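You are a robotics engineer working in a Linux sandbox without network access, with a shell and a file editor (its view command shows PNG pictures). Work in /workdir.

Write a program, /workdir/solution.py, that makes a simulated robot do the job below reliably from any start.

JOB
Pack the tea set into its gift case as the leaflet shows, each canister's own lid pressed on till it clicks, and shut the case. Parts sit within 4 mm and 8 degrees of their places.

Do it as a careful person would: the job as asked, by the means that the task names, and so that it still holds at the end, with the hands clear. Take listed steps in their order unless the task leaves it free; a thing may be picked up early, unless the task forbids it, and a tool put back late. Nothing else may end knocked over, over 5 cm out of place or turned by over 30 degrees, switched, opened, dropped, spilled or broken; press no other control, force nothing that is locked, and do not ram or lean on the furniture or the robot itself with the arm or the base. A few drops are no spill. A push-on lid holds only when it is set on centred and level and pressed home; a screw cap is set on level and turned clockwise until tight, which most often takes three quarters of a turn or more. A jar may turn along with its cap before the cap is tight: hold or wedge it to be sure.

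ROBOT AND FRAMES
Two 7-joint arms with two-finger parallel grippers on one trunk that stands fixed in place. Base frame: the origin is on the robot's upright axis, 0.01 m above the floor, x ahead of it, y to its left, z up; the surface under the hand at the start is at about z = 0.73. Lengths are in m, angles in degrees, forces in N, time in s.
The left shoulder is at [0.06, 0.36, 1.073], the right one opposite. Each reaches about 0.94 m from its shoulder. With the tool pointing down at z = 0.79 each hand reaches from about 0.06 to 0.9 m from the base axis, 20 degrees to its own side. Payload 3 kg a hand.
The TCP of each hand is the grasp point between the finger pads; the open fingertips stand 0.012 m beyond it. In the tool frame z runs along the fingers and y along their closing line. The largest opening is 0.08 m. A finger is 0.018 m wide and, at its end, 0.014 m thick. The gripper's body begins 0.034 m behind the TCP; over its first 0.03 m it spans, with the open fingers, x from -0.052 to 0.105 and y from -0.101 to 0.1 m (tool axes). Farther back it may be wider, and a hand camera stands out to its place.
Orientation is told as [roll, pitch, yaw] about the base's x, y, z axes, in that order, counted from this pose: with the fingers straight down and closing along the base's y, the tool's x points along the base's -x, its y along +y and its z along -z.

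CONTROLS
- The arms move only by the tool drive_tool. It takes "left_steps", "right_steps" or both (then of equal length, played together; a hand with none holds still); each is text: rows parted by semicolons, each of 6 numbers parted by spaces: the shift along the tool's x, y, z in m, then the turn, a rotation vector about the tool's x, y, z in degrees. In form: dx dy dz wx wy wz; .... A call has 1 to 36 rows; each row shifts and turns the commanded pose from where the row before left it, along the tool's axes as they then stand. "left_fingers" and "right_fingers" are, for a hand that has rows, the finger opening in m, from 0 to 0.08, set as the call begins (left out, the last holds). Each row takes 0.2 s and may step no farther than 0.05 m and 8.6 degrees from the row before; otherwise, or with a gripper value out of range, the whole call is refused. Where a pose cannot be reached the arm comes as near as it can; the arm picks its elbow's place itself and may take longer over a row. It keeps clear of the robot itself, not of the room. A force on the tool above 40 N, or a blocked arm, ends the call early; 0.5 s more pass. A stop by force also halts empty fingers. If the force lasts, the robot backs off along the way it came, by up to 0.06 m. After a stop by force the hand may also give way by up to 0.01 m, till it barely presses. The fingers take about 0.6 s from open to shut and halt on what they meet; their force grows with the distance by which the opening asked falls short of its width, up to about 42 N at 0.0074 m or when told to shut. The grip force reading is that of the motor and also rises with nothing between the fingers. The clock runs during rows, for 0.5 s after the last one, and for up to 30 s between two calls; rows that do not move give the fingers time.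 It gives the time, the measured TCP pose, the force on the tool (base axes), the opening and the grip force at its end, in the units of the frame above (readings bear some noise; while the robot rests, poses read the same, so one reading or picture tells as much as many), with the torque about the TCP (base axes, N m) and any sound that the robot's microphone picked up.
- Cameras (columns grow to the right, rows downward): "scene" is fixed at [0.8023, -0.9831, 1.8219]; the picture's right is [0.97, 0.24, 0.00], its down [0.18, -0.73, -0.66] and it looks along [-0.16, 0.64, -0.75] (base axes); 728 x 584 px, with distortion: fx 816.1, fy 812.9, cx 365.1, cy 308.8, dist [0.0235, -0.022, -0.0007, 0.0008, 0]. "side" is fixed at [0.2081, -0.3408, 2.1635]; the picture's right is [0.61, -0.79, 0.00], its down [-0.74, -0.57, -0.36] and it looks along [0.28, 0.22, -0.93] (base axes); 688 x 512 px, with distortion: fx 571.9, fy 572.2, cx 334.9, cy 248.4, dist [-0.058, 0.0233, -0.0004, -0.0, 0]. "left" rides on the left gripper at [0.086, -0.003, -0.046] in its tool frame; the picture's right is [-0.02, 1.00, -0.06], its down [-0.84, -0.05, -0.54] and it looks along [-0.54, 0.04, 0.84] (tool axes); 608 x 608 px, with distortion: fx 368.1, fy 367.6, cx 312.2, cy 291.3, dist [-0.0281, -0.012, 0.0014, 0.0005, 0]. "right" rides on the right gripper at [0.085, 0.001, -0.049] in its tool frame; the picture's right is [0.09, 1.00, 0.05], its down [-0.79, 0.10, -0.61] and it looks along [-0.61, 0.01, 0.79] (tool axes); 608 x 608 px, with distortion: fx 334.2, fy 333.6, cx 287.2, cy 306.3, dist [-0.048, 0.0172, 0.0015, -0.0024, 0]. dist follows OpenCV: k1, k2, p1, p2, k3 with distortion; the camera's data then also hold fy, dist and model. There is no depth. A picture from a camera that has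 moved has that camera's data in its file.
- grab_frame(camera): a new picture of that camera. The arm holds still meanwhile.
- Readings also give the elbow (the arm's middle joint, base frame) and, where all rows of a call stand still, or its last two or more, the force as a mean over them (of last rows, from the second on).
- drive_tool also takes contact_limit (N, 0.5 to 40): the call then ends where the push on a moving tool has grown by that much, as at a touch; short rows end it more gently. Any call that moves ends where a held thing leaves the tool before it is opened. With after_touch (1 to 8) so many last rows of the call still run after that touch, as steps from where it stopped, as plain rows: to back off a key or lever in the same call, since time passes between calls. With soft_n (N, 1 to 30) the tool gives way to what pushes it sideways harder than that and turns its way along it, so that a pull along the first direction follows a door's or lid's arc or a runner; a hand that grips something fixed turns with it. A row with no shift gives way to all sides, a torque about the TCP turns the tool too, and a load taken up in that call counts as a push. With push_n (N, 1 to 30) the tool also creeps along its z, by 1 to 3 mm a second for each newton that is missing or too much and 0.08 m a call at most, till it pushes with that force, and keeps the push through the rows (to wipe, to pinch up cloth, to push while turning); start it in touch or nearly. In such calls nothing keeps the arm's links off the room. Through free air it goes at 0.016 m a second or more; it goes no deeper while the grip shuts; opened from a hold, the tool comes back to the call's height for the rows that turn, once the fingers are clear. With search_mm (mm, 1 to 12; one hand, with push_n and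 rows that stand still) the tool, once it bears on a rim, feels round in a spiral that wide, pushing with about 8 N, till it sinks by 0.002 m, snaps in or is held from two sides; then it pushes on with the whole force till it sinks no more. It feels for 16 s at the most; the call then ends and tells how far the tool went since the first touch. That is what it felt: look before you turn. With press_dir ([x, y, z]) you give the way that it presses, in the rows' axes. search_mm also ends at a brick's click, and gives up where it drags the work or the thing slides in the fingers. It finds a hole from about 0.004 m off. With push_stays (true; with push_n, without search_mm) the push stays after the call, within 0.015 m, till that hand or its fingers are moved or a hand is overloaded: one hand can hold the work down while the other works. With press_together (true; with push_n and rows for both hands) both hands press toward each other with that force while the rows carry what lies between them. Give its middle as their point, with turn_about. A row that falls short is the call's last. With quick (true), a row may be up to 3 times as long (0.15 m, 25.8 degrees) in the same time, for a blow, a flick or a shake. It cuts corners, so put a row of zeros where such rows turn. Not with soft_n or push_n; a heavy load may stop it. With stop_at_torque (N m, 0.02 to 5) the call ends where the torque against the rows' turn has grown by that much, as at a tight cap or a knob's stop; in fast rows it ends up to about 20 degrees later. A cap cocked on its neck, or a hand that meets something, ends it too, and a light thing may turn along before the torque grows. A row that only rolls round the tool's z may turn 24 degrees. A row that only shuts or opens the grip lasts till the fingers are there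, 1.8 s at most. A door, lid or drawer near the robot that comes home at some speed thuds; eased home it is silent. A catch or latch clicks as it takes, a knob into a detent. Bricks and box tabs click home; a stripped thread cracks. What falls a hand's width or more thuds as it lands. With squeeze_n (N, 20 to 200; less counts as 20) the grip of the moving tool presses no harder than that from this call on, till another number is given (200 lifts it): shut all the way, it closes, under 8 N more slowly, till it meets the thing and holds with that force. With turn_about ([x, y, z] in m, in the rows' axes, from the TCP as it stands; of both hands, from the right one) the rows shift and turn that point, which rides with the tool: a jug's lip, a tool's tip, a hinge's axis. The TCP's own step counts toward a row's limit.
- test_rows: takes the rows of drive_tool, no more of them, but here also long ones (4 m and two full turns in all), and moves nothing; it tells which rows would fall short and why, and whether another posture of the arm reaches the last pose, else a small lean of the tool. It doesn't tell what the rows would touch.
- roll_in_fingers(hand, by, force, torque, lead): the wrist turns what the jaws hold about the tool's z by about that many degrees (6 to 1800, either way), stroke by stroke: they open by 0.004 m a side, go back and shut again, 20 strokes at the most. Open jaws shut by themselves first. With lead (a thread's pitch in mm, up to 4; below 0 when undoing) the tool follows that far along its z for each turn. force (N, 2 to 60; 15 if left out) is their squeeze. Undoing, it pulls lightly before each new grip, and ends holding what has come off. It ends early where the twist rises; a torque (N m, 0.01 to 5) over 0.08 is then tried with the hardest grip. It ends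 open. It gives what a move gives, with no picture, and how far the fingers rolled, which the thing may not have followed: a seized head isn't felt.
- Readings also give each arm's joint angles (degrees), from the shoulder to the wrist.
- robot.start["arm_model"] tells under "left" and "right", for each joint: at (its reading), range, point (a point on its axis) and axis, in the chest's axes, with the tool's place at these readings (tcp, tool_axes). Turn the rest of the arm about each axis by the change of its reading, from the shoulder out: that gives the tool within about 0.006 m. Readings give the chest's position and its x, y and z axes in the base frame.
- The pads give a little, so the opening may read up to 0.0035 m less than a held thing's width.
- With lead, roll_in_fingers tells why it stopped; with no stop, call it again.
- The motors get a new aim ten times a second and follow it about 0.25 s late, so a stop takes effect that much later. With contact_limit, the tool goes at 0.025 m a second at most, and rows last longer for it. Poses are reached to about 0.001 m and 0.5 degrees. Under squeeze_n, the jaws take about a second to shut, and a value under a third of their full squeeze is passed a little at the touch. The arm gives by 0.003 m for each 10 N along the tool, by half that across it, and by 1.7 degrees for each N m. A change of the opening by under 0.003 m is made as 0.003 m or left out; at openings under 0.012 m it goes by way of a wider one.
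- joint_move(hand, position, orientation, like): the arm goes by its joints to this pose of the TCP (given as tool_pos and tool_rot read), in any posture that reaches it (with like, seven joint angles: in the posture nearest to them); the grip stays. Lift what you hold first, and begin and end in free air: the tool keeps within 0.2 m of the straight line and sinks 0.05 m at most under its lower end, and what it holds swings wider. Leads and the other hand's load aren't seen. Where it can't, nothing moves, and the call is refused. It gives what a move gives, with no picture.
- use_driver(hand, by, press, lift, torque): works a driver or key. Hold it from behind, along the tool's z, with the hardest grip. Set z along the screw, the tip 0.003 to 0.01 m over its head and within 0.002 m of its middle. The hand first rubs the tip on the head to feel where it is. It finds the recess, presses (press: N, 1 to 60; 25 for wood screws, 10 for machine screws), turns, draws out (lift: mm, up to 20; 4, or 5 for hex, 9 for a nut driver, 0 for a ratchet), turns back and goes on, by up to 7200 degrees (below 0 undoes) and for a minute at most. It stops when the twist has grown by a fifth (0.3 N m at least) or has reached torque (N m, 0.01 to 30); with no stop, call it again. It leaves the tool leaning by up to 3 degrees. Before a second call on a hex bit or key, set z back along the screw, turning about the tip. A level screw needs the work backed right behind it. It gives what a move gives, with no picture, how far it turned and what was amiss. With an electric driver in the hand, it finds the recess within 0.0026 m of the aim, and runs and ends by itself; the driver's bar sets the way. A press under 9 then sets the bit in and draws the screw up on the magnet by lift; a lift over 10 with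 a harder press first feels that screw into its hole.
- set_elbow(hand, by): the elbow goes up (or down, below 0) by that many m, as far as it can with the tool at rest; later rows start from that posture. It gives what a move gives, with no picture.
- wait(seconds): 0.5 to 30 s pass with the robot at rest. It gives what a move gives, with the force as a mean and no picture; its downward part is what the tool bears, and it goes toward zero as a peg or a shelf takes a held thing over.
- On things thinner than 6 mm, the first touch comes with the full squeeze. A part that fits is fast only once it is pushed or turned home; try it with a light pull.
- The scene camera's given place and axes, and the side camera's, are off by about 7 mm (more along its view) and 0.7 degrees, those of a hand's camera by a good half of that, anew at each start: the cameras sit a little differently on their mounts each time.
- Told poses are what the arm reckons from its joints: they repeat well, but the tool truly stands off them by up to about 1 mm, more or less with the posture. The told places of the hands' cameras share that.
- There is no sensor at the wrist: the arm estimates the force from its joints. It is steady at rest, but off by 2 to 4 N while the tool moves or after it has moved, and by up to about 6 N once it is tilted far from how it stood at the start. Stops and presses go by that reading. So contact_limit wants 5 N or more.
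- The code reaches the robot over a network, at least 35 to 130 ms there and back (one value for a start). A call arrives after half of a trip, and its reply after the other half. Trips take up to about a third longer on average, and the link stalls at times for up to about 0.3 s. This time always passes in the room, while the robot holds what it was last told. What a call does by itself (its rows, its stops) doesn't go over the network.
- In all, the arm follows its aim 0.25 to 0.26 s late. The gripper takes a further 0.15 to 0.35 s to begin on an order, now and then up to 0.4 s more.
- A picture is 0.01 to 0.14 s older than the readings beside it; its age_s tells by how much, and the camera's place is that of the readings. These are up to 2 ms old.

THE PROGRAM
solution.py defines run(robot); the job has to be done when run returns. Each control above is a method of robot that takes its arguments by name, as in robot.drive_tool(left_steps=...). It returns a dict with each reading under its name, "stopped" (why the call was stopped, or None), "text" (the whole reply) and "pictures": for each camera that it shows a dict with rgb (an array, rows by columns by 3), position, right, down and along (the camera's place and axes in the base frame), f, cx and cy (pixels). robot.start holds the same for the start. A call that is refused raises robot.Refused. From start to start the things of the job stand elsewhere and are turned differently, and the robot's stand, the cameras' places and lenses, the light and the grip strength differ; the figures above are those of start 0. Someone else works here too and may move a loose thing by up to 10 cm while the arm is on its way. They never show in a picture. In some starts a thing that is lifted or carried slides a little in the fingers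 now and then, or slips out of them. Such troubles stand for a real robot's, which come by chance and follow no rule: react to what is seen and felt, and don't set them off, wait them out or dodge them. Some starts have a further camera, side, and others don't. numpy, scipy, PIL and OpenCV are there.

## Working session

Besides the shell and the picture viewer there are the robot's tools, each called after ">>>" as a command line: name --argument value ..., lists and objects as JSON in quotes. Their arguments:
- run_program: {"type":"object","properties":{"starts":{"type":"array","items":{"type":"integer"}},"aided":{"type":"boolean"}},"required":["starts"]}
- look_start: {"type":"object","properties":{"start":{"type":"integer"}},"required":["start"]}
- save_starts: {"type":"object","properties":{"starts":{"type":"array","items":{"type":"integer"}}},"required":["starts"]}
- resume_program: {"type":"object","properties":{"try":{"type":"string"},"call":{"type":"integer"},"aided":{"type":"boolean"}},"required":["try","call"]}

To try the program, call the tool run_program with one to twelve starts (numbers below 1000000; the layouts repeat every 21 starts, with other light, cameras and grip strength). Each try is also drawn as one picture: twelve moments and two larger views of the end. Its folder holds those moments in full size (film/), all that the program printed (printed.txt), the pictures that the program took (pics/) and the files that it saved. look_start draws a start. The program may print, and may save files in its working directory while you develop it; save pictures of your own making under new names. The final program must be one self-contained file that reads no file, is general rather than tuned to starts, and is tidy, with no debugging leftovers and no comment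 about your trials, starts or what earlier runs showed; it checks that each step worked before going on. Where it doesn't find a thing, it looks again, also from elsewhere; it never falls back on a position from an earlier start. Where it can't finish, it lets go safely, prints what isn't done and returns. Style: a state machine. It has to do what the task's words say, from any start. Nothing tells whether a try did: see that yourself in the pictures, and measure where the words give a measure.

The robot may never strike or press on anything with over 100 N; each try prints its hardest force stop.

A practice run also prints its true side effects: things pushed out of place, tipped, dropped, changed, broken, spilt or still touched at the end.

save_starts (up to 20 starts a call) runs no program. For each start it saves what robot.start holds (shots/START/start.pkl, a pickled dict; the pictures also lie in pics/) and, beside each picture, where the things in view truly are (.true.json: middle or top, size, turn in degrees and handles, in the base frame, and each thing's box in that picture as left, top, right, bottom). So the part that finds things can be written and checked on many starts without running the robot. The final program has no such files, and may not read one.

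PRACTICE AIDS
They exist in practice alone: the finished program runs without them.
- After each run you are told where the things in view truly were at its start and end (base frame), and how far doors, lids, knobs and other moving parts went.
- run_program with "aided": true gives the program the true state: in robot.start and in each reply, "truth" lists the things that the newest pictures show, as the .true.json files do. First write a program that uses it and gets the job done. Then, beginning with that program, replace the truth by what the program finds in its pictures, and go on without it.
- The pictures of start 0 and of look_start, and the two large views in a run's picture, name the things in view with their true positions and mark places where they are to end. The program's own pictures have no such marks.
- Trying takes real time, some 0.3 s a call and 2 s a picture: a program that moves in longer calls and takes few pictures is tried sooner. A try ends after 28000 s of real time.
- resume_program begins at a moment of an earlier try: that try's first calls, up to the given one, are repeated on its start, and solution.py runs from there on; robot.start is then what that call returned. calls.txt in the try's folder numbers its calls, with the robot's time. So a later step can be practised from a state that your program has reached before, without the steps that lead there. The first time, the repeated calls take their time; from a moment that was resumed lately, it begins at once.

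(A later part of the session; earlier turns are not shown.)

>>> run_program --starts '[0,1,2,3,4,5,6,7,8,9]' --aided true

```text
start 0: the program ran to its end; ended at 83 s after 48 calls; force stops 0; side effects: none; picture: runs/011_start0/film.png
truly, at the start (base frame, m): wooden gift case middle [0.541, -0.067, 0.746], turned -110.0 degrees; small clay teapot middle [0.444, 0.305, 0.753], turned 124.0 degrees; small clay lid middle [0.788, -0.005, 0.742], turned -4.0 degrees; green serving beaker middle [0.834, -0.239, 0.757], turned 83.0 degrees; tea strainer middle [0.69, -0.443, 0.743], turned 30.0 degrees; white tasting cup middle [0.783, 0.085, 0.75], turned -162.0 degrees; white tasting cup middle [0.624, 0.186, 0.75], turned 104.0 degrees; white tasting cup middle [0.399, 0.113, 0.75], turned 103.0 degrees; green tasting cup middle [0.735, 0.311, 0.75], turned 96.0 degrees; green tasting cup middle [0.717, 0.246, 0.75], turned -2.0 degrees; green tasting cup middle [0.543, -0.272, 0.75], turned 65.0 degrees; red tea canister middle [0.754, -0.143, 0.759], turned 46.0 degrees; black tea canister middle [0.602, -0.33, 0.759], turned -172.0 degrees; blue tea canister middle [0.605, 0.272, 0.759], turned -50.0 degrees; red canister lid middle [0.408, -0.423, 0.738], turned -142.0 degrees; black canister lid middle [0.7, -0.315, 0.738], turned 61.0 degrees
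truly, at the end (base frame, m): wooden gift case middle [0.541, -0.067, 0.746], turned -110.0 degrees; small clay teapot middle [0.444, 0.305, 0.753], turned 124.0 degrees; small clay lid middle [0.788, -0.005, 0.742], turned -4.0 degrees; green serving beaker middle [0.834, -0.239, 0.757], turned 83.0 degrees; tea strainer middle [0.69, -0.443, 0.743], turned 30.0 degrees; white tasting cup middle [0.783, 0.085, 0.75], turned -162.0 degrees; white tasting cup middle [0.624, 0.186, 0.75], turned 104.0 degrees; white tasting cup middle [0.399, 0.113, 0.75], turned 103.0 degrees; green tasting cup middle [0.735, 0.311, 0.75], turned 96.0 degrees; green tasting cup middle [0.717, 0.246, 0.75], turned -2.0 degrees; green tasting cup middle [0.543, -0.272, 0.75], turned 65.0 degrees; red tea canister middle [0.754, -0.143, 0.759], turned 46.0 degrees; black tea canister middle [0.602, -0.33, 0.759], turned -172.0 degrees; blue tea canister middle [0.605, 0.272, 0.759], turned -50.0 degrees; red canister lid middle [0.408, -0.423, 0.738], turned -142.0 degrees; black canister lid middle [0.7, -0.315, 0.738], turned 61.0 degrees
20 16 12 9

start 1: the program ran to its end; ended at 76 s after 48 calls; force stops 0; side effects: none; picture: runs/011_start1/film.png
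truly, at the start (base frame, m): wooden gift case middle [0.499, 0.17, 0.751], turned -16.0 degrees; small clay teapot middle [0.638, 0.552, 0.759], turned -102.0 degrees; small clay lid middle [0.512, 0.439, 0.747], turned -139.0 degrees; green serving beaker middle [0.685, -0.154, 0.763], turned 90.0 degrees; tea strainer middle [0.474, 0.513, 0.749], turned 47.0 degrees; white tasting cup middle [0.72, 0.198, 0.756], turned -59.0 degrees; white tasting cup middle [0.808, 0.272, 0.756], turned 44.0 degrees; white tasting cup middle [0.6, -0.036, 0.756], turned -88.0 degrees; green tasting cup middle [0.801, 0.1, 0.756], turned -151.0 degrees; green tasting cup middle [0.699, -0.066, 0.756], turned 157.0 degrees; green tasting cup middle [0.346, 0.514, 0.756], turned 149.0 degrees; red tea canister middle [0.601, -0.2, 0.765], turned 46.0 degrees; black tea canister middle [0.572, 0.513, 0.765], turned 2.0 degrees; blue tea canister middle [0.567, 0.663, 0.765], turned 165.0 degrees; red canister lid middle [0.394, -0.091, 0.743], turned -23.0 degrees; black canister lid middle [0.84, 0.039, 0.743], turned -125.0 degrees
truly, at the end (base frame, m): wooden gift case middle [0.499, 0.17, 0.751], turned -16.0 degrees; small clay teapot middle [0.638, 0.552, 0.759], turned -102.0 degrees; small clay lid middle [0.512, 0.439, 0.747], turned -139.0 degrees; green serving beaker middle [0.685, -0.154, 0.763], turned 90.0 degrees; tea strainer middle [0.474, 0.513, 0.749], turned 47.0 degrees; white tasting cup middle [0.72, 0.198, 0.756], turned -59.0 degrees; white tasting cup middle [0.808, 0.272, 0.756], turned 44.0 degrees; white tasting cup middle [0.6, -0.036, 0.756], turned -88.0 degrees; green tasting cup middle [0.801, 0.1, 0.756], turned -151.0 degrees; green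 tasting cup middle [0.699, -0.066, 0.756], turned 157.0 degrees; green tasting cup middle [0.346, 0.514, 0.756], turned 149.0 degrees; red tea canister middle [0.601, -0.2, 0.765], turned 46.0 degrees; black tea canister middle [0.572, 0.513, 0.765], turned 2.0 degrees; blue tea canister middle [0.567, 0.663, 0.765], turned 165.0 degrees; red canister lid middle [0.394, -0.091, 0.743], turned -23.0 degrees; black canister lid middle [0.84, 0.039, 0.743], turned -125.0 degrees
20 16 11 9

start 2: the program ran to its end; ended at 84 s after 48 calls; force stops 0; side effects: none; picture: runs/011_start2/film.png
truly, at the start (base frame, m): wooden gift case middle [0.719, 0.081, 0.749], turned 4.0 degrees; small clay teapot middle [0.434, 0.29, 0.758], turned 107.0 degrees; small clay lid middle [0.592, 0.556, 0.745], turned 71.0 degrees; green serving beaker middle [0.441, 0.125, 0.761], turned -4.0 degrees; tea strainer middle [0.57, 0.469, 0.747], turned -157.0 degrees; white tasting cup middle [0.567, -0.105, 0.754], turned 11.0 degrees; white tasting cup middle [0.72, 0.333, 0.754], turned -129.0 degrees; white tasting cup middle [0.756, 0.481, 0.754], turned -133.0 degrees; green tasting cup middle [0.617, -0.209, 0.754], turned 75.0 degrees; green tasting cup middle [0.728, 0.4, 0.754], turned 18.0 degrees; green tasting cup middle [0.829, 0.303, 0.754], turned -67.0 degrees; red tea canister middle [0.505, -0.306, 0.763], turned 123.0 degrees; black tea canister middle [0.855, -0.094, 0.763], turned 14.0 degrees; blue tea canister middle [0.657, 0.387, 0.763], turned 62.0 degrees; red canister lid middle [0.49, -0.039, 0.741], turned -121.0 degrees; black canister lid middle [0.395, -0.017, 0.741], turned 53.0 degrees
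truly, at the end (base frame, m): wooden gift case middle [0.719, 0.081, 0.749], turned 4.0 degrees; small clay teapot middle [0.434, 0.29, 0.758], turned 107.0 degrees; small clay lid middle [0.592, 0.556, 0.745], turned 71.0 degrees; green serving beaker middle [0.441, 0.125, 0.761], turned -4.0 degrees; tea strainer middle [0.57, 0.469, 0.747], turned -157.0 degrees; white tasting cup middle [0.567, -0.105, 0.754], turned 11.0 degrees; white tasting cup middle [0.72, 0.333, 0.754], turned -129.0 degrees; white tasting cup middle [0.756, 0.481, 0.754], turned -133.0 degrees; green tasting cup middle [0.617, -0.209, 0.754], turned 75.0 degrees; green tasting cup middle [0.728, 0.4, 0.754], turned 18.0 degrees; green tasting cup middle [0.829, 0.303, 0.754], turned -67.0 degrees; red tea canister middle [0.505, -0.306, 0.763], turned 123.0 degrees; black tea canister middle [0.855, -0.094, 0.763], turned 14.0 degrees; blue tea canister middle [0.657, 0.387, 0.763], turned 62.0 degrees; red canister lid middle [0.49, -0.039, 0.741], turned -121.0 degrees; black canister lid middle [0.395, -0.017, 0.741], turned 53.0 degrees
20 16 14 9

start 3: the program ran to its end; ended at 76 s after 48 calls; force stops 0; side effects: none; picture: runs/011_start3/film.png
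truly, at the start (base frame, m): wooden gift case middle [0.609, 0.138, 0.762], turned -73.0 degrees; small clay teapot middle [0.573, 0.443, 0.769], turned -116.0 degrees; small clay lid middle [0.578, -0.294, 0.758], turned 114.0 degrees; green serving beaker middle [0.412, -0.076, 0.773], turned -99.0 degrees; tea strainer middle [0.702, -0.173, 0.759], turned -67.0 degrees; white tasting cup middle [0.773, 0.423, 0.766], turned 76.0 degrees; white tasting cup middle [0.717, 0.36, 0.766], turned 94.0 degrees; white tasting cup middle [0.536, 0.565, 0.766], turned -56.0 degrees; green tasting cup middle [0.367, 0.018, 0.766], turned 117.0 degrees; green tasting cup middle [0.735, 0.491, 0.766], turned -37.0 degrees; green tasting cup middle [0.365, 0.112, 0.766], turned 98.0 degrees; red tea canister middle [0.845, 0.081, 0.775], turned 153.0 degrees; black tea canister middle [0.63, 0.603, 0.775], turned -1.0 degrees; blue tea canister middle [0.453, -0.218, 0.775], turned 140.0 degrees; red canister lid middle [0.343, 0.496, 0.754], turned 42.0 degrees; black canister lid middle [0.552, -0.183, 0.754], turned 80.0 degrees
truly, at the end (base frame, m): wooden gift case middle [0.609, 0.138, 0.762], turned -73.0 degrees; small clay teapot middle [0.573, 0.443, 0.769], turned -116.0 degrees; small clay lid middle [0.578, -0.294, 0.758], turned 114.0 degrees; green serving beaker middle [0.412, -0.076, 0.773], turned -99.0 degrees; tea strainer middle [0.702, -0.173, 0.759], turned -67.0 degrees; white tasting cup middle [0.773, 0.423, 0.766], turned 76.0 degrees; white tasting cup middle [0.717, 0.36, 0.766], turned 94.0 degrees; white tasting cup middle [0.536, 0.565, 0.766], turned -56.0 degrees; green tasting cup middle [0.367, 0.018, 0.766], turned 117.0 degrees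; green tasting cup middle [0.735, 0.491, 0.766], turned -37.0 degrees; green tasting cup middle [0.365, 0.112, 0.766], turned 98.0 degrees; red tea canister middle [0.845, 0.081, 0.775], turned 153.0 degrees; black tea canister middle [0.63, 0.603, 0.775], turned -1.0 degrees; blue tea canister middle [0.453, -0.218, 0.775], turned 140.0 degrees; red canister lid middle [0.343, 0.496, 0.754], turned 42.0 degrees; black canister lid middle [0.552, -0.183, 0.754], turned 80.0 degrees
20 16 12 9

start 4: the program ran to its end; ended at 81 s after 48 calls; force stops 0; side effects: none; picture: runs/011_start4/film.png
truly, at the start (base frame, m): wooden gift case middle [0.48, -0.058, 0.758], turned 82.0 degrees; small clay teapot middle [0.381, 0.379, 0.766], turned -95.0 degrees; small clay lid middle [0.655, -0.472, 0.754], turned -94.0 degrees; green serving beaker middle [0.562, 0.212, 0.77], turned -110.0 degrees; tea strainer middle [0.752, 0.174, 0.755], turned -25.0 degrees; white tasting cup middle [0.669, 0.265, 0.763], turned 178.0 degrees; white tasting cup middle [0.662, 0.192, 0.763], turned 163.0 degrees; white tasting cup middle [0.466, -0.375, 0.763], turned 94.0 degrees; green tasting cup middle [0.665, 0.366, 0.763], turned -49.0 degrees; green tasting cup middle [0.718, 0.059, 0.763], turned -154.0 degrees; green tasting cup middle [0.714, -0.297, 0.763], turned -83.0 degrees; red tea canister middle [0.748, -0.161, 0.772], turned 117.0 degrees; black tea canister middle [0.323, 0.216, 0.772], turned -112.0 degrees; blue tea canister middle [0.579, -0.337, 0.772], turned 63.0 degrees; red canister lid middle [0.857, -0.282, 0.75], turned 0.0 degrees; black canister lid middle [0.542, 0.32, 0.75], turned -177.0 degrees
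truly, at the end (base frame, m): wooden gift case middle [0.48, -0.058, 0.758], turned 82.0 degrees; small clay teapot middle [0.381, 0.379, 0.766], turned -95.0 degrees; small clay lid middle [0.655, -0.472, 0.754], turned -94.0 degrees; green serving beaker middle [0.562, 0.212, 0.77], turned -110.0 degrees; tea strainer middle [0.752, 0.174, 0.755], turned -25.0 degrees; white tasting cup middle [0.669, 0.265, 0.763], turned 178.0 degrees; white tasting cup middle [0.662, 0.192, 0.763], turned 163.0 degrees; white tasting cup middle [0.466, -0.375, 0.763], turned 94.0 degrees; green tasting cup middle [0.665, 0.366, 0.763], turned -49.0 degrees; green tasting cup middle [0.718, 0.059, 0.763], turned -154.0 degrees; green tasting cup middle [0.714, -0.297, 0.763], turned -83.0 degrees; red tea canister middle [0.748, -0.161, 0.772], turned 117.0 degrees; black tea canister middle [0.323, 0.216, 0.772], turned -112.0 degrees; blue tea canister middle [0.579, -0.337, 0.772], turned 63.0 degrees; red canister lid middle [0.857, -0.282, 0.75], turned 0.0 degrees; black canister lid middle [0.542, 0.32, 0.75], turned -177.0 degrees
20 16 12 8

start 5: the program ran to its end; ended at 179 s after 81 calls; force stops 0; side effects: none; picture: runs/011_start5/film.png
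truly, at the start (base frame, m): wooden gift case middle [0.628, 0.048, 0.755], turned -90.0 degrees; small clay teapot middle [0.45, 0.292, 0.763], turned -51.0 degrees; small clay lid middle [0.392, -0.199, 0.751], turned -21.0 degrees; green serving beaker middle [0.697, -0.213, 0.767], turned -143.0 degrees; tea strainer middle [0.781, 0.237, 0.752], turned 30.0 degrees; white tasting cup middle [0.825, 0.4, 0.759], turned 177.0 degrees; white tasting cup middle [0.474, 0.462, 0.759], turned 178.0 degrees; white tasting cup middle [0.669, 0.256, 0.759], turned -160.0 degrees; green tasting cup middle [0.844, 0.172, 0.759], turned 32.0 degrees; green tasting cup middle [0.548, -0.281, 0.759], turned 144.0 degrees; green tasting cup middle [0.679, 0.402, 0.759], turned 150.0 degrees; red tea canister middle [0.855, -0.039, 0.769], turned 52.0 degrees; black tea canister middle [0.434, 0.135, 0.769], turned 53.0 degrees; blue tea canister middle [0.779, -0.249, 0.769], turned -32.0 degrees; red canister lid middle [0.705, -0.358, 0.747], turned 14.0 degrees; black canister lid middle [0.601, -0.172, 0.747], turned -158.0 degrees
truly, at the end (base frame, m): wooden gift case middle [0.628, 0.048, 0.755], turned -90.0 degrees; small clay teapot middle [0.45, 0.292, 0.763], turned -51.0 degrees; small clay lid middle [0.392, -0.199, 0.751], turned -21.0 degrees; green serving beaker middle [0.697, -0.213, 0.767], turned -143.0 degrees; tea strainer middle [0.781, 0.237, 0.752], turned 30.0 degrees; white tasting cup middle [0.825, 0.4, 0.759], turned 177.0 degrees; white tasting cup middle [0.474, 0.462, 0.759], turned 178.0 degrees; white tasting cup middle [0.669, 0.256, 0.759], turned -160.0 degrees; green tasting cup middle [0.844, 0.172, 0.759], turned 32.0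 degrees; green tasting cup middle [0.548, -0.281, 0.759], turned 144.0 degrees; green tasting cup middle [0.679, 0.402, 0.759], turned 150.0 degrees; red tea canister middle [0.855, -0.039, 0.769], turned 52.0 degrees; black tea canister middle [0.434, 0.135, 0.769], turned 53.0 degrees; blue tea canister middle [0.779, -0.249, 0.769], turned -32.0 degrees; red canister lid middle [0.705, -0.358, 0.747], turned 14.0 degrees; black canister lid middle [0.601, -0.172, 0.747], turned -158.0 degrees
34 16 16 50

start 6: the program ran to its end; ended at 80 s after 48 calls; force stops 0; side effects: none; picture: runs/011_start6/film.png
truly, at the start (base frame, m): wooden gift case middle [0.538, 0.008, 0.765], turned 155.0 degrees; small clay teapot middle [0.429, 0.246, 0.772], turned -159.0 degrees; small clay lid middle [0.603, 0.363, 0.761], turned -28.0 degrees; green serving beaker middle [0.377, -0.198, 0.776], turned 139.0 degrees; tea strainer middle [0.397, -0.341, 0.762], turned 70.0 degrees; white tasting cup middle [0.815, 0.06, 0.769], turned 74.0 degrees; white tasting cup middle [0.931, -0.176, 0.769], turned 37.0 degrees; white tasting cup middle [0.78, -0.052, 0.769], turned 46.0 degrees; green tasting cup middle [0.784, 0.387, 0.769], turned 26.0 degrees; green tasting cup middle [0.624, 0.217, 0.769], turned -46.0 degrees; green tasting cup middle [0.511, 0.351, 0.769], turned 57.0 degrees; red tea canister middle [0.751, 0.21, 0.778], turned -122.0 degrees; black tea canister middle [0.618, -0.336, 0.778], turned -53.0 degrees; blue tea canister middle [0.767, -0.136, 0.778], turned 37.0 degrees; red canister lid middle [0.73, -0.246, 0.757], turned -82.0 degrees; black canister lid middle [0.69, -0.38, 0.757], turned -155.0 degrees
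truly, at the end (base frame, m): wooden gift case middle [0.538, 0.008, 0.765], turned 155.0 degrees; small clay teapot middle [0.429, 0.246, 0.772], turned -159.0 degrees; small clay lid middle [0.603, 0.363, 0.761], turned -28.0 degrees; green serving beaker middle [0.377, -0.198, 0.776], turned 139.0 degrees; tea strainer middle [0.397, -0.341, 0.762], turned 70.0 degrees; white tasting cup middle [0.815, 0.06, 0.769], turned 74.0 degrees; white tasting cup middle [0.931, -0.176, 0.769], turned 37.0 degrees; white tasting cup middle [0.78, -0.052, 0.769], turned 46.0 degrees; green tasting cup middle [0.784, 0.387, 0.769], turned 26.0 degrees; green tasting cup middle [0.624, 0.217, 0.769], turned -46.0 degrees; green tasting cup middle [0.511, 0.351, 0.769], turned 57.0 degrees; red tea canister middle [0.751, 0.21, 0.778], turned -122.0 degrees; black tea canister middle [0.618, -0.336, 0.778], turned -53.0 degrees; blue tea canister middle [0.767, -0.136, 0.778], turned 37.0 degrees; red canister lid middle [0.73, -0.246, 0.757], turned -82.0 degrees; black canister lid middle [0.69, -0.38, 0.757], turned -155.0 degrees
20 16 12 9

start 7: the program ran to its end; ended at 79 s after 48 calls; force stops 0; side effects: none; picture: runs/011_start7/film.png
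truly, at the start (base frame, m): wooden gift case middle [0.62, -0.02, 0.746], turned -93.0 degrees; small clay teapot middle [0.464, 0.214, 0.754], turned -1.0 degrees; small clay lid middle [0.584, 0.268, 0.743], turned -157.0 degrees; green serving beaker middle [0.801, 0.261, 0.758], turned -114.0 degrees; tea strainer middle [0.82, 0.178, 0.744], turned 35.0 degrees; white tasting cup middle [0.86, 0.086, 0.751], turned -176.0 degrees; white tasting cup middle [0.706, -0.222, 0.751], turned -38.0 degrees; white tasting cup middle [0.679, 0.229, 0.751], turned 31.0 degrees; green tasting cup middle [0.424, -0.228, 0.751], turned 39.0 degrees; green tasting cup middle [0.458, -0.115, 0.751], turned 30.0 degrees; green tasting cup middle [0.861, 0.006, 0.751], turned 86.0 degrees; red tea canister middle [0.739, -0.324, 0.76], turned -47.0 degrees; black tea canister middle [0.545, -0.232, 0.76], turned 87.0 degrees; blue tea canister middle [0.408, -0.056, 0.76], turned 174.0 degrees; red canister lid middle [0.713, 0.374, 0.738], turned -107.0 degrees; black canister lid middle [0.591, -0.298, 0.738], turned 159.0 degrees
truly, at the end (base frame, m): wooden gift case middle [0.62, -0.02, 0.746], turned -93.0 degrees; small clay teapot middle [0.464, 0.214, 0.754], turned -1.0 degrees; small clay lid middle [0.584, 0.268, 0.743], turned -157.0 degrees; green serving beaker middle [0.801, 0.261, 0.758], turned -114.0 degrees; tea strainer middle [0.82, 0.178, 0.744], turned 35.0 degrees; white tasting cup middle [0.86, 0.086, 0.751], turned -176.0 degrees; white tasting cup middle [0.706, -0.222, 0.751], turned -38.0 degrees; white tasting cup middle [0.679, 0.229, 0.751], turned 31.0 degrees; green tasting cup middle [0.424, -0.228, 0.751], turned 39.0 degrees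; green tasting cup middle [0.458, -0.115, 0.751], turned 30.0 degrees; green tasting cup middle [0.861, 0.006, 0.751], turned 86.0 degrees; red tea canister middle [0.739, -0.324, 0.76], turned -47.0 degrees; black tea canister middle [0.545, -0.232, 0.76], turned 87.0 degrees; blue tea canister middle [0.408, -0.056, 0.76], turned 174.0 degrees; red canister lid middle [0.713, 0.374, 0.738], turned -107.0 degrees; black canister lid middle [0.591, -0.298, 0.738], turned 159.0 degrees
20 16 12 9

start 8: the program ran to its end; ended at 76 s after 48 calls; force stops 0; side effects: none; picture: runs/011_start8/film.png
truly, at the start (base frame, m): wooden gift case middle [0.634, 0.05, 0.752], turned -76.0 degrees; small clay teapot middle [0.427, 0.301, 0.76], turned -15.0 degrees; small clay lid middle [0.611, 0.49, 0.748], turned -103.0 degrees; green serving beaker middle [0.394, 0.162, 0.763], turned -5.0 degrees; tea strainer middle [0.51, -0.225, 0.75], turned 79.0 degrees; white tasting cup middle [0.585, -0.221, 0.756], turned -66.0 degrees; white tasting cup middle [0.473, 0.012, 0.756], turned -32.0 degrees; white tasting cup middle [0.562, 0.333, 0.756], turned 146.0 degrees; green tasting cup middle [0.418, -0.185, 0.756], turned 104.0 degrees; green tasting cup middle [0.878, 0.059, 0.756], turned 144.0 degrees; green tasting cup middle [0.738, 0.375, 0.756], turned -172.0 degrees; red tea canister middle [0.862, 0.149, 0.765], turned 168.0 degrees; black tea canister middle [0.53, 0.45, 0.765], turned 45.0 degrees; blue tea canister middle [0.683, -0.192, 0.765], turned -78.0 degrees; red canister lid middle [0.714, 0.48, 0.744], turned 129.0 degrees; black canister lid middle [0.805, -0.236, 0.744], turned -73.0 degrees
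truly, at the end (base frame, m): wooden gift case middle [0.634, 0.05, 0.752], turned -76.0 degrees; small clay teapot middle [0.427, 0.301, 0.76], turned -15.0 degrees; small clay lid middle [0.611, 0.49, 0.748], turned -103.0 degrees; green serving beaker middle [0.394, 0.162, 0.763], turned -5.0 degrees; tea strainer middle [0.51, -0.225, 0.75], turned 79.0 degrees; white tasting cup middle [0.585, -0.221, 0.756], turned -66.0 degrees; white tasting cup middle [0.473, 0.012, 0.756], turned -32.0 degrees; white tasting cup middle [0.562, 0.333, 0.756], turned 146.0 degrees; green tasting cup middle [0.418, -0.185, 0.756], turned 104.0 degrees; green tasting cup middle [0.878, 0.059, 0.756], turned 144.0 degrees; green tasting cup middle [0.738, 0.375, 0.756], turned -172.0 degrees; red tea canister middle [0.862, 0.149, 0.765], turned 168.0 degrees; black tea canister middle [0.53, 0.45, 0.765], turned 45.0 degrees; blue tea canister middle [0.683, -0.192, 0.765], turned -78.0 degrees; red canister lid middle [0.714, 0.48, 0.744], turned 129.0 degrees; black canister lid middle [0.805, -0.236, 0.744], turned -73.0 degrees
20 16 12 8

start 9: the program ran to its end; ended at 78 s after 48 calls; force stops 0; side effects: none; picture: runs/011_start9/film.png
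truly, at the start (base frame, m): wooden gift case middle [0.698, -0.014, 0.75], turned 152.0 degrees; small clay teapot middle [0.446, 0.218, 0.758], turned 165.0 degrees; small clay lid middle [0.553, 0.316, 0.747], turned -94.0 degrees; green serving beaker middle [0.829, 0.257, 0.761], turned -51.0 degrees; tea strainer middle [0.737, 0.194, 0.748], turned 89.0 degrees; white tasting cup middle [0.525, 0.388, 0.755], turned -143.0 degrees; white tasting cup middle [0.633, 0.214, 0.755], turned -40.0 degrees; white tasting cup middle [0.686, 0.351, 0.755], turned -173.0 degrees; green tasting cup middle [0.381, -0.16, 0.755], turned -120.0 degrees; green tasting cup middle [0.667, -0.234, 0.755], turned -61.0 degrees; green tasting cup middle [0.428, -0.068, 0.755], turned 169.0 degrees; red tea canister middle [0.496, -0.348, 0.763], turned -111.0 degrees; black tea canister middle [0.937, -0.211, 0.763], turned -112.0 degrees; blue tea canister middle [0.81, 0.377, 0.763], turned 78.0 degrees; red canister lid middle [0.539, -0.233, 0.743], turned -173.0 degrees; black canister lid middle [0.707, -0.288, 0.743], turned -23.0 degrees
truly, at the end (base frame, m): wooden gift case middle [0.698, -0.014, 0.75], turned 152.0 degrees; small clay teapot middle [0.446, 0.218, 0.758], turned 165.0 degrees; small clay lid middle [0.553, 0.316, 0.747], turned -94.0 degrees; green serving beaker middle [0.829, 0.257, 0.761], turned -51.0 degrees; tea strainer middle [0.737, 0.194, 0.748], turned 89.0 degrees; white tasting cup middle [0.525, 0.388, 0.755], turned -143.0 degrees; white tasting cup middle [0.633, 0.214, 0.755], turned -40.0 degrees; white tasting cup middle [0.686, 0.351, 0.755], turned -173.0 degrees; green tasting cup middle [0.381, -0.16, 0.755], turned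 -120.0 degrees; green tasting cup middle [0.667, -0.234, 0.755], turned -61.0 degrees; green tasting cup middle [0.428, -0.068, 0.755], turned 169.0 degrees; red tea canister middle [0.496, -0.348, 0.763], turned -111.0 degrees; black tea canister middle [0.937, -0.211, 0.763], turned -112.0 degrees; blue tea canister middle [0.81, 0.377, 0.763], turned 78.0 degrees; red canister lid middle [0.539, -0.233, 0.743], turned -173.0 degrees; black canister lid middle [0.707, -0.288, 0.743], turned -23.0 degrees
20 16 13 8
```

>>> run_program --starts '[10,12,13,14,15,16,17,18,19]' --aided true

```text
start 10: the program ran to its end; ended at 78 s after 48 calls; force stops 0; side effects: none; picture: runs/012_start10/film.png
truly, at the start (base frame, m): wooden gift case middle [0.811, -0.107, 0.754], turned -1.0 degrees; small clay teapot middle [0.525, 0.091, 0.762], turned -80.0 degrees; small clay lid middle [0.693, 0.124, 0.751], turned 101.0 degrees; green serving beaker middle [0.581, 0.212, 0.765], turned -100.0 degrees; tea strainer middle [0.414, -0.381, 0.752], turned -71.0 degrees; white tasting cup middle [0.776, 0.234, 0.758], turned 14.0 degrees; white tasting cup middle [0.404, -0.096, 0.758], turned 164.0 degrees; white tasting cup middle [0.805, -0.32, 0.758], turned 69.0 degrees; green tasting cup middle [0.668, -0.28, 0.758], turned -161.0 degrees; green tasting cup middle [0.51, -0.011, 0.758], turned 96.0 degrees; green tasting cup middle [0.511, -0.193, 0.758], turned 100.0 degrees; red tea canister middle [0.471, 0.171, 0.767], turned -34.0 degrees; black tea canister middle [0.661, 0.28, 0.767], turned 53.0 degrees; blue tea canister middle [0.6, -0.124, 0.767], turned 112.0 degrees; red canister lid middle [0.621, -0.412, 0.746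], turned 82.0 degrees; black canister lid middle [0.6, -0.318, 0.746], turned -121.0 degrees
truly, at the end (base frame, m): wooden gift case middle [0.811, -0.107, 0.754], turned -1.0 degrees; small clay teapot middle [0.525, 0.091, 0.762], turned -80.0 degrees; small clay lid middle [0.693, 0.124, 0.751], turned 101.0 degrees; green serving beaker middle [0.581, 0.212, 0.765], turned -100.0 degrees; tea strainer middle [0.414, -0.381, 0.752], turned -71.0 degrees; white tasting cup middle [0.776, 0.234, 0.758], turned 14.0 degrees; white tasting cup middle [0.404, -0.096, 0.758], turned 164.0 degrees; white tasting cup middle [0.805, -0.32, 0.758], turned 69.0 degrees; green tasting cup middle [0.668, -0.28, 0.758], turned -161.0 degrees; green tasting cup middle [0.51, -0.011, 0.758], turned 96.0 degrees; green tasting cup middle [0.511, -0.193, 0.758], turned 100.0 degrees; red tea canister middle [0.471, 0.171, 0.767], turned -34.0 degrees; black tea canister middle [0.661, 0.28, 0.767], turned 53.0 degrees; blue tea canister middle [0.6, -0.124, 0.767], turned 112.0 degrees; red canister lid middle [0.621, -0.412, 0.746], turned 82.0 degrees; black canister lid middle [0.6, -0.318, 0.746], turned -121.0 degrees
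20 16 12 10

start 12: the program ran to its end; ended at 79 s after 49 calls; force stops 0; side effects: none; picture: runs/012_start12/film.png
truly, at the start (base frame, m): wooden gift case middle [0.788, -0.151, 0.751], turned 85.0 degrees; small clay teapot middle [0.49, 0.203, 0.758], turned 25.0 degrees; small clay lid middle [0.741, -0.388, 0.747], turned 154.0 degrees; green serving beaker middle [0.401, -0.272, 0.761], turned -70.0 degrees; tea strainer middle [0.809, 0.241, 0.748], turned 36.0 degrees; white tasting cup middle [0.387, -0.176, 0.755], turned -19.0 degrees; white tasting cup middle [0.664, 0.129, 0.755], turned 52.0 degrees; white tasting cup middle [0.673, 0.283, 0.755], turned -111.0 degrees; green tasting cup middle [0.553, 0.006, 0.755], turned -155.0 degrees; green tasting cup middle [0.558, -0.257, 0.755], turned 75.0 degrees; green tasting cup middle [0.745, 0.089, 0.755], turned -50.0 degrees; red tea canister middle [0.539, -0.14, 0.763], turned 101.0 degrees; black tea canister middle [0.376, -0.002, 0.763], turned -174.0 degrees; blue tea canister middle [0.731, -0.485, 0.763], turned -148.0 degrees; red canister lid middle [0.415, -0.361, 0.743], turned 113.0 degrees; black canister lid middle [0.544, 0.318, 0.743], turned -81.0 degrees
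truly, at the end (base frame, m): wooden gift case middle [0.788, -0.151, 0.751], turned 85.0 degrees; small clay teapot middle [0.49, 0.203, 0.758], turned 25.0 degrees; small clay lid middle [0.741, -0.388, 0.747], turned 154.0 degrees; green serving beaker middle [0.401, -0.272, 0.761], turned -70.0 degrees; tea strainer middle [0.809, 0.241, 0.748], turned 36.0 degrees; white tasting cup middle [0.387, -0.176, 0.755], turned -19.0 degrees; white tasting cup middle [0.664, 0.129, 0.755], turned 52.0 degrees; white tasting cup middle [0.673, 0.283, 0.755], turned -111.0 degrees; green tasting cup middle [0.553, 0.006, 0.755], turned -155.0 degrees; green tasting cup middle [0.558, -0.257, 0.755], turned 75.0 degrees; green tasting cup middle [0.745, 0.089, 0.755], turned -50.0 degrees; red tea canister middle [0.539, -0.14, 0.763], turned 101.0 degrees; black tea canister middle [0.376, -0.002, 0.763], turned -174.0 degrees; blue tea canister middle [0.731, -0.485, 0.763], turned -148.0 degrees; red canister lid middle [0.415, -0.361, 0.743], turned 113.0 degrees; black canister lid middle [0.544, 0.318, 0.743], turned -81.0 degrees
20 16 12 9

start 13: the program ran to its end; ended at 77 s after 48 calls; force stops 0; side effects: none; picture: runs/012_start13/film.png
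truly, at the start (base frame, m): wooden gift case middle [0.615, 0.007, 0.751], turned -61.0 degrees; small clay teapot middle [0.387, 0.225, 0.759], turned 95.0 degrees; small clay lid middle [0.88, -0.063, 0.748], turned -80.0 degrees; green serving beaker middle [0.588, 0.235, 0.762], turned -28.0 degrees; tea strainer middle [0.378, 0.084, 0.749], turned 37.0 degrees; white tasting cup middle [0.794, 0.219, 0.756], turned -39.0 degrees; white tasting cup middle [0.804, -0.243, 0.756], turned -77.0 degrees; white tasting cup middle [0.881, 0.041, 0.756], turned -78.0 degrees; green tasting cup middle [0.562, -0.261, 0.756], turned -77.0 degrees; green tasting cup middle [0.478, 0.336, 0.756], turned -165.0 degrees; green tasting cup middle [0.694, 0.274, 0.756], turned 56.0 degrees; red tea canister middle [0.41, 0.459, 0.764], turned -13.0 degrees; black tea canister middle [0.667, 0.33, 0.764], turned 46.0 degrees; blue tea canister middle [0.409, -0.22, 0.764], turned -9.0 degrees; red canister lid middle [0.739, 0.462, 0.743], turned -109.0 degrees; black canister lid middle [0.35, -0.223, 0.743], turned -114.0 degrees
truly, at the end (base frame, m): wooden gift case middle [0.615, 0.007, 0.751], turned -61.0 degrees; small clay teapot middle [0.387, 0.225, 0.759], turned 95.0 degrees; small clay lid middle [0.88, -0.063, 0.748], turned -80.0 degrees; green serving beaker middle [0.588, 0.235, 0.762], turned -28.0 degrees; tea strainer middle [0.378, 0.084, 0.749], turned 37.0 degrees; white tasting cup middle [0.794, 0.219, 0.756], turned -39.0 degrees; white tasting cup middle [0.804, -0.243, 0.756], turned -77.0 degrees; white tasting cup middle [0.881, 0.041, 0.756], turned -78.0 degrees; green tasting cup middle [0.562, -0.261, 0.756], turned -77.0 degrees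; green tasting cup middle [0.478, 0.336, 0.756], turned -165.0 degrees; green tasting cup middle [0.694, 0.274, 0.756], turned 56.0 degrees; red tea canister middle [0.41, 0.459, 0.764], turned -13.0 degrees; black tea canister middle [0.667, 0.33, 0.764], turned 46.0 degrees; blue tea canister middle [0.409, -0.22, 0.764], turned -9.0 degrees; red canister lid middle [0.739, 0.462, 0.743], turned -109.0 degrees; black canister lid middle [0.35, -0.223, 0.743], turned -114.0 degrees
20 16 12 10

start 14: the program ran to its end; ended at 76 s after 48 calls; force stops 0; side effects: none; picture: runs/012_start14/film.png
truly, at the start (base frame, m): wooden gift case middle [0.582, 0.046, 0.756], turned -83.0 degrees; small clay teapot middle [0.437, 0.298, 0.764], turned 11.0 degrees; small clay lid middle [0.868, -0.042, 0.753], turned 39.0 degrees; green serving beaker middle [0.766, -0.148, 0.767], turned -42.0 degrees; tea strainer middle [0.873, -0.181, 0.754], turned -55.0 degrees; white tasting cup middle [0.467, -0.365, 0.761], turned -137.0 degrees; white tasting cup middle [0.751, -0.286, 0.761], turned 157.0 degrees; white tasting cup middle [0.435, 0.4, 0.761], turned 62.0 degrees; green tasting cup middle [0.702, -0.323, 0.761], turned 70.0 degrees; green tasting cup middle [0.751, 0.313, 0.761], turned 71.0 degrees; green tasting cup middle [0.678, 0.28, 0.761], turned -161.0 degrees; red tea canister middle [0.684, -0.194, 0.769], turned -74.0 degrees; black tea canister middle [0.665, 0.342, 0.769], turned -169.0 degrees; blue tea canister middle [0.388, 0.043, 0.769], turned 4.0 degrees; red canister lid middle [0.393, -0.055, 0.749], turned -54.0 degrees; black canister lid middle [0.588, -0.204, 0.749], turned 141.0 degrees
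truly, at the end (base frame, m): wooden gift case middle [0.582, 0.046, 0.756], turned -83.0 degrees; small clay teapot middle [0.437, 0.298, 0.764], turned 11.0 degrees; small clay lid middle [0.868, -0.042, 0.753], turned 39.0 degrees; green serving beaker middle [0.766, -0.148, 0.767], turned -42.0 degrees; tea strainer middle [0.873, -0.181, 0.754], turned -55.0 degrees; white tasting cup middle [0.467, -0.365, 0.761], turned -137.0 degrees; white tasting cup middle [0.751, -0.286, 0.761], turned 157.0 degrees; white tasting cup middle [0.435, 0.4, 0.761], turned 62.0 degrees; green tasting cup middle [0.702, -0.323, 0.761], turned 70.0 degrees; green tasting cup middle [0.751, 0.313, 0.761], turned 71.0 degrees; green tasting cup middle [0.678, 0.28, 0.761], turned -161.0 degrees; red tea canister middle [0.684, -0.194, 0.769], turned -74.0 degrees; black tea canister middle [0.665, 0.342, 0.769], turned -169.0 degrees; blue tea canister middle [0.388, 0.043, 0.769], turned 4.0 degrees; red canister lid middle [0.393, -0.055, 0.749], turned -54.0 degrees; black canister lid middle [0.588, -0.204, 0.749], turned 141.0 degrees
20 16 13 9

start 15: the program ran to its end; ended at 84 s after 48 calls; force stops 0; side effects: none; picture: runs/012_start15/film.png
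truly, at the start (base frame, m): wooden gift case middle [0.627, 0.009, 0.762], turned -109.0 degrees; small clay teapot middle [0.388, 0.203, 0.769], turned 102.0 degrees; small clay lid middle [0.507, 0.492, 0.758], turned -169.0 degrees; green serving beaker middle [0.539, -0.186, 0.773], turned 178.0 degrees; tea strainer middle [0.752, -0.354, 0.759], turned 133.0 degrees; white tasting cup middle [0.747, 0.317, 0.766], turned -89.0 degrees; white tasting cup middle [0.445, 0.349, 0.766], turned 168.0 degrees; white tasting cup middle [0.743, 0.212, 0.766], turned 126.0 degrees; green tasting cup middle [0.894, -0.041, 0.766], turned 34.0 degrees; green tasting cup middle [0.821, 0.165, 0.766], turned -95.0 degrees; green tasting cup middle [0.547, -0.317, 0.766], turned -151.0 degrees; red tea canister middle [0.66, -0.248, 0.775], turned -32.0 degrees; black tea canister middle [0.73, 0.434, 0.775], turned -29.0 degrees; blue tea canister middle [0.664, 0.221, 0.775], turned -56.0 degrees; red canister lid middle [0.819, -0.151, 0.754], turned -124.0 degrees; black canister lid middle [0.401, -0.221, 0.754], turned 138.0 degrees
truly, at the end (base frame, m): wooden gift case middle [0.627, 0.009, 0.762], turned -109.0 degrees; small clay teapot middle [0.388, 0.203, 0.769], turned 102.0 degrees; small clay lid middle [0.507, 0.492, 0.758], turned -169.0 degrees; green serving beaker middle [0.539, -0.186, 0.773], turned 178.0 degrees; tea strainer middle [0.752, -0.354, 0.759], turned 133.0 degrees; white tasting cup middle [0.747, 0.317, 0.766], turned -89.0 degrees; white tasting cup middle [0.445, 0.349, 0.766], turned 168.0 degrees; white tasting cup middle [0.743, 0.212, 0.766], turned 126.0 degrees; green tasting cup middle [0.894, -0.041, 0.766], turned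 34.0 degrees; green tasting cup middle [0.821, 0.165, 0.766], turned -95.0 degrees; green tasting cup middle [0.547, -0.317, 0.766], turned -151.0 degrees; red tea canister middle [0.66, -0.248, 0.775], turned -32.0 degrees; black tea canister middle [0.73, 0.434, 0.775], turned -29.0 degrees; blue tea canister middle [0.664, 0.221, 0.775], turned -56.0 degrees; red canister lid middle [0.819, -0.151, 0.754], turned -124.0 degrees; black canister lid middle [0.401, -0.221, 0.754], turned 138.0 degrees
20 16 13 9

start 16: the program ran to its end; ended at 83 s after 48 calls; force stops 0; side effects: none; picture: runs/012_start16/film.png
truly, at the start (base frame, m): wooden gift case middle [0.641, 0.038, 0.758], turned -94.0 degrees; small clay teapot middle [0.381, 0.205, 0.765], turned 125.0 degrees; small clay lid middle [0.439, 0.351, 0.754], turned 37.0 degrees; green serving beaker middle [0.746, -0.272, 0.769], turned 10.0 degrees; tea strainer middle [0.852, 0.082, 0.755], turned -72.0 degrees; white tasting cup middle [0.477, -0.061, 0.762], turned -30.0 degrees; white tasting cup middle [0.764, 0.247, 0.762], turned 129.0 degrees; white tasting cup middle [0.757, 0.388, 0.762], turned 116.0 degrees; green tasting cup middle [0.524, -0.375, 0.762], turned 3.0 degrees; green tasting cup middle [0.708, 0.289, 0.762], turned 110.0 degrees; green tasting cup middle [0.621, 0.302, 0.762], turned 177.0 degrees; red tea canister middle [0.51, 0.425, 0.771], turned 113.0 degrees; black tea canister middle [0.52, -0.25, 0.771], turned -19.0 degrees; blue tea canister middle [0.527, -0.193, 0.771], turned 72.0 degrees; red canister lid middle [0.773, -0.359, 0.75], turned 31.0 degrees; black canister lid middle [0.874, -0.105, 0.75], turned 166.0 degrees
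truly, at the end (base frame, m): wooden gift case middle [0.641, 0.038, 0.758], turned -94.0 degrees; small clay teapot middle [0.381, 0.205, 0.765], turned 125.0 degrees; small clay lid middle [0.439, 0.351, 0.754], turned 37.0 degrees; green serving beaker middle [0.746, -0.272, 0.769], turned 10.0 degrees; tea strainer middle [0.852, 0.082, 0.755], turned -72.0 degrees; white tasting cup middle [0.477, -0.061, 0.762], turned -30.0 degrees; white tasting cup middle [0.764, 0.247, 0.762], turned 129.0 degrees; white tasting cup middle [0.757, 0.388, 0.762], turned 116.0 degrees; green tasting cup middle [0.524, -0.375, 0.762], turned 3.0 degrees; green tasting cup middle [0.708, 0.289, 0.762], turned 110.0 degrees; green tasting cup middle [0.621, 0.302, 0.762], turned 177.0 degrees; red tea canister middle [0.51, 0.425, 0.771], turned 113.0 degrees; black tea canister middle [0.52, -0.25, 0.771], turned -19.0 degrees; blue tea canister middle [0.527, -0.193, 0.771], turned 72.0 degrees; red canister lid middle [0.773, -0.359, 0.75], turned 31.0 degrees; black canister lid middle [0.874, -0.105, 0.75], turned 166.0 degrees
20 16 12 9

start 17: the program ran to its end; ended at 80 s after 48 calls; force stops 0; side effects: none; picture: runs/012_start17/film.png
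truly, at the start (base frame, m): wooden gift case middle [0.659, -0.039, 0.764], turned 158.0 degrees; small clay teapot middle [0.542, 0.205, 0.771], turned -85.0 degrees; small clay lid middle [0.791, 0.437, 0.76], turned 112.0 degrees; green serving beaker middle [0.404, 0.276, 0.775], turned 50.0 degrees; tea strainer middle [0.613, -0.428, 0.761], turned -62.0 degrees; white tasting cup middle [0.765, 0.127, 0.768], turned -19.0 degrees; white tasting cup middle [0.746, 0.253, 0.768], turned 114.0 degrees; white tasting cup middle [0.443, -0.313, 0.768], turned 118.0 degrees; green tasting cup middle [0.41, 0.381, 0.768], turned 56.0 degrees; green tasting cup middle [0.895, -0.215, 0.768], turned -42.0 degrees; green tasting cup middle [0.625, -0.281, 0.768], turned -5.0 degrees; red tea canister middle [0.63, 0.147, 0.777], turned -48.0 degrees; black tea canister middle [0.688, -0.378, 0.777], turned -42.0 degrees; blue tea canister middle [0.61, -0.359, 0.777], turned 26.0 degrees; red canister lid middle [0.885, -0.402, 0.755], turned 142.0 degrees; black canister lid middle [0.651, 0.259, 0.755], turned 125.0 degrees
truly, at the end (base frame, m): wooden gift case middle [0.659, -0.039, 0.764], turned 158.0 degrees; small clay teapot middle [0.542, 0.205, 0.771], turned -85.0 degrees; small clay lid middle [0.791, 0.437, 0.76], turned 112.0 degrees; green serving beaker middle [0.404, 0.276, 0.775], turned 50.0 degrees; tea strainer middle [0.613, -0.428, 0.761], turned -62.0 degrees; white tasting cup middle [0.765, 0.127, 0.768], turned -19.0 degrees; white tasting cup middle [0.746, 0.253, 0.768], turned 114.0 degrees; white tasting cup middle [0.443, -0.313, 0.768], turned 118.0 degrees; green tasting cup middle [0.41, 0.381, 0.768], turned 56.0 degrees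; green tasting cup middle [0.895, -0.215, 0.768], turned -42.0 degrees; green tasting cup middle [0.625, -0.281, 0.768], turned -5.0 degrees; red tea canister middle [0.63, 0.147, 0.777], turned -48.0 degrees; black tea canister middle [0.688, -0.378, 0.777], turned -42.0 degrees; blue tea canister middle [0.61, -0.359, 0.777], turned 26.0 degrees; red canister lid middle [0.885, -0.402, 0.755], turned 142.0 degrees; black canister lid middle [0.651, 0.259, 0.755], turned 125.0 degrees
20 16 12 10

start 18: the program ran to its end; ended at 76 s after 48 calls; force stops 0; side effects: none; picture: runs/012_start18/film.png
truly, at the start (base frame, m): wooden gift case middle [0.659, -0.093, 0.757], turned -81.0 degrees; small clay teapot middle [0.589, 0.345, 0.765], turned 163.0 degrees; small clay lid middle [0.785, -0.388, 0.754], turned -102.0 degrees; green serving beaker middle [0.899, -0.039, 0.768], turned -161.0 degrees; tea strainer middle [0.623, -0.384, 0.755], turned 29.0 degrees; white tasting cup middle [0.488, -0.344, 0.762], turned 21.0 degrees; white tasting cup middle [0.429, -0.087, 0.762], turned 168.0 degrees; white tasting cup middle [0.416, 0.197, 0.762], turned 6.0 degrees; green tasting cup middle [0.715, 0.238, 0.762], turned -118.0 degrees; green tasting cup middle [0.746, 0.122, 0.762], turned 99.0 degrees; green tasting cup middle [0.425, -0.161, 0.762], turned 27.0 degrees; red tea canister middle [0.911, -0.154, 0.77], turned -142.0 degrees; black tea canister middle [0.812, 0.221, 0.77], turned 42.0 degrees; blue tea canister middle [0.621, -0.288, 0.77], turned 107.0 degrees; red canister lid middle [0.368, -0.375, 0.75], turned 49.0 degrees; black canister lid middle [0.48, 0.089, 0.75], turned 44.0 degrees
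truly, at the end (base frame, m): wooden gift case middle [0.659, -0.093, 0.757], turned -81.0 degrees; small clay teapot middle [0.589, 0.345, 0.765], turned 163.0 degrees; small clay lid middle [0.785, -0.388, 0.754], turned -102.0 degrees; green serving beaker middle [0.899, -0.039, 0.768], turned -161.0 degrees; tea strainer middle [0.623, -0.384, 0.755], turned 29.0 degrees; white tasting cup middle [0.488, -0.344, 0.762], turned 21.0 degrees; white tasting cup middle [0.429, -0.087, 0.762], turned 168.0 degrees; white tasting cup middle [0.416, 0.197, 0.762], turned 6.0 degrees; green tasting cup middle [0.715, 0.238, 0.762], turned -118.0 degrees; green tasting cup middle [0.746, 0.122, 0.762], turned 99.0 degrees; green tasting cup middle [0.425, -0.161, 0.762], turned 27.0 degrees; red tea canister middle [0.911, -0.154, 0.77], turned -142.0 degrees; black tea canister middle [0.812, 0.221, 0.77], turned 42.0 degrees; blue tea canister middle [0.621, -0.288, 0.77], turned 107.0 degrees; red canister lid middle [0.368, -0.375, 0.75], turned 49.0 degrees; black canister lid middle [0.48, 0.089, 0.75], turned 44.0 degrees
20 16 15 9

start 19: the program ran to its end; ended at 78 s after 48 calls; force stops 0; side effects: none; picture: runs/012_start19/film.png
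truly, at the start (base frame, m): wooden gift case middle [0.63, -0.045, 0.75], turned -94.0 degrees; small clay teapot middle [0.563, 0.198, 0.758], turned -84.0 degrees; small clay lid middle [0.732, 0.34, 0.746], turned -4.0 degrees; green serving beaker middle [0.76, 0.215, 0.762], turned -116.0 degrees; tea strainer middle [0.499, -0.435, 0.747], turned -115.0 degrees; white tasting cup middle [0.653, 0.183, 0.755], turned -113.0 degrees; white tasting cup middle [0.33, -0.217, 0.755], turned 128.0 degrees; white tasting cup middle [0.457, 0.305, 0.755], turned 79.0 degrees; green tasting cup middle [0.604, 0.344, 0.755], turned 5.0 degrees; green tasting cup middle [0.854, -0.057, 0.755], turned -146.0 degrees; green tasting cup middle [0.425, 0.086, 0.755], turned 118.0 degrees; red tea canister middle [0.808, -0.359, 0.764], turned -74.0 degrees; black tea canister middle [0.36, 0.088, 0.764], turned -136.0 degrees; blue tea canister middle [0.719, -0.253, 0.764], turned -129.0 degrees; red canister lid middle [0.852, -0.226, 0.742], turned -163.0 degrees; black canister lid middle [0.433, -0.126, 0.742], turned -27.0 degrees
truly, at the end (base frame, m): wooden gift case middle [0.63, -0.045, 0.75], turned -94.0 degrees; small clay teapot middle [0.563, 0.198, 0.758], turned -84.0 degrees; small clay lid middle [0.732, 0.34, 0.746], turned -4.0 degrees; green serving beaker middle [0.76, 0.215, 0.762], turned -116.0 degrees; tea strainer middle [0.499, -0.435, 0.747], turned -115.0 degrees; white tasting cup middle [0.653, 0.183, 0.755], turned -113.0 degrees; white tasting cup middle [0.33, -0.217, 0.755], turned 128.0 degrees; white tasting cup middle [0.457, 0.305, 0.755], turned 79.0 degrees; green tasting cup middle [0.604, 0.344, 0.755], turned 5.0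 degrees; green tasting cup middle [0.854, -0.057, 0.755], turned -146.0 degrees; green tasting cup middle [0.425, 0.086, 0.755], turned 118.0 degrees; red tea canister middle [0.808, -0.359, 0.764], turned -74.0 degrees; black tea canister middle [0.36, 0.088, 0.764], turned -136.0 degrees; blue tea canister middle [0.719, -0.253, 0.764], turned -129.0 degrees; red canister lid middle [0.852, -0.226, 0.742], turned -163.0 degrees; black canister lid middle [0.433, -0.126, 0.742], turned -27.0 degrees
20 16 12 10
```

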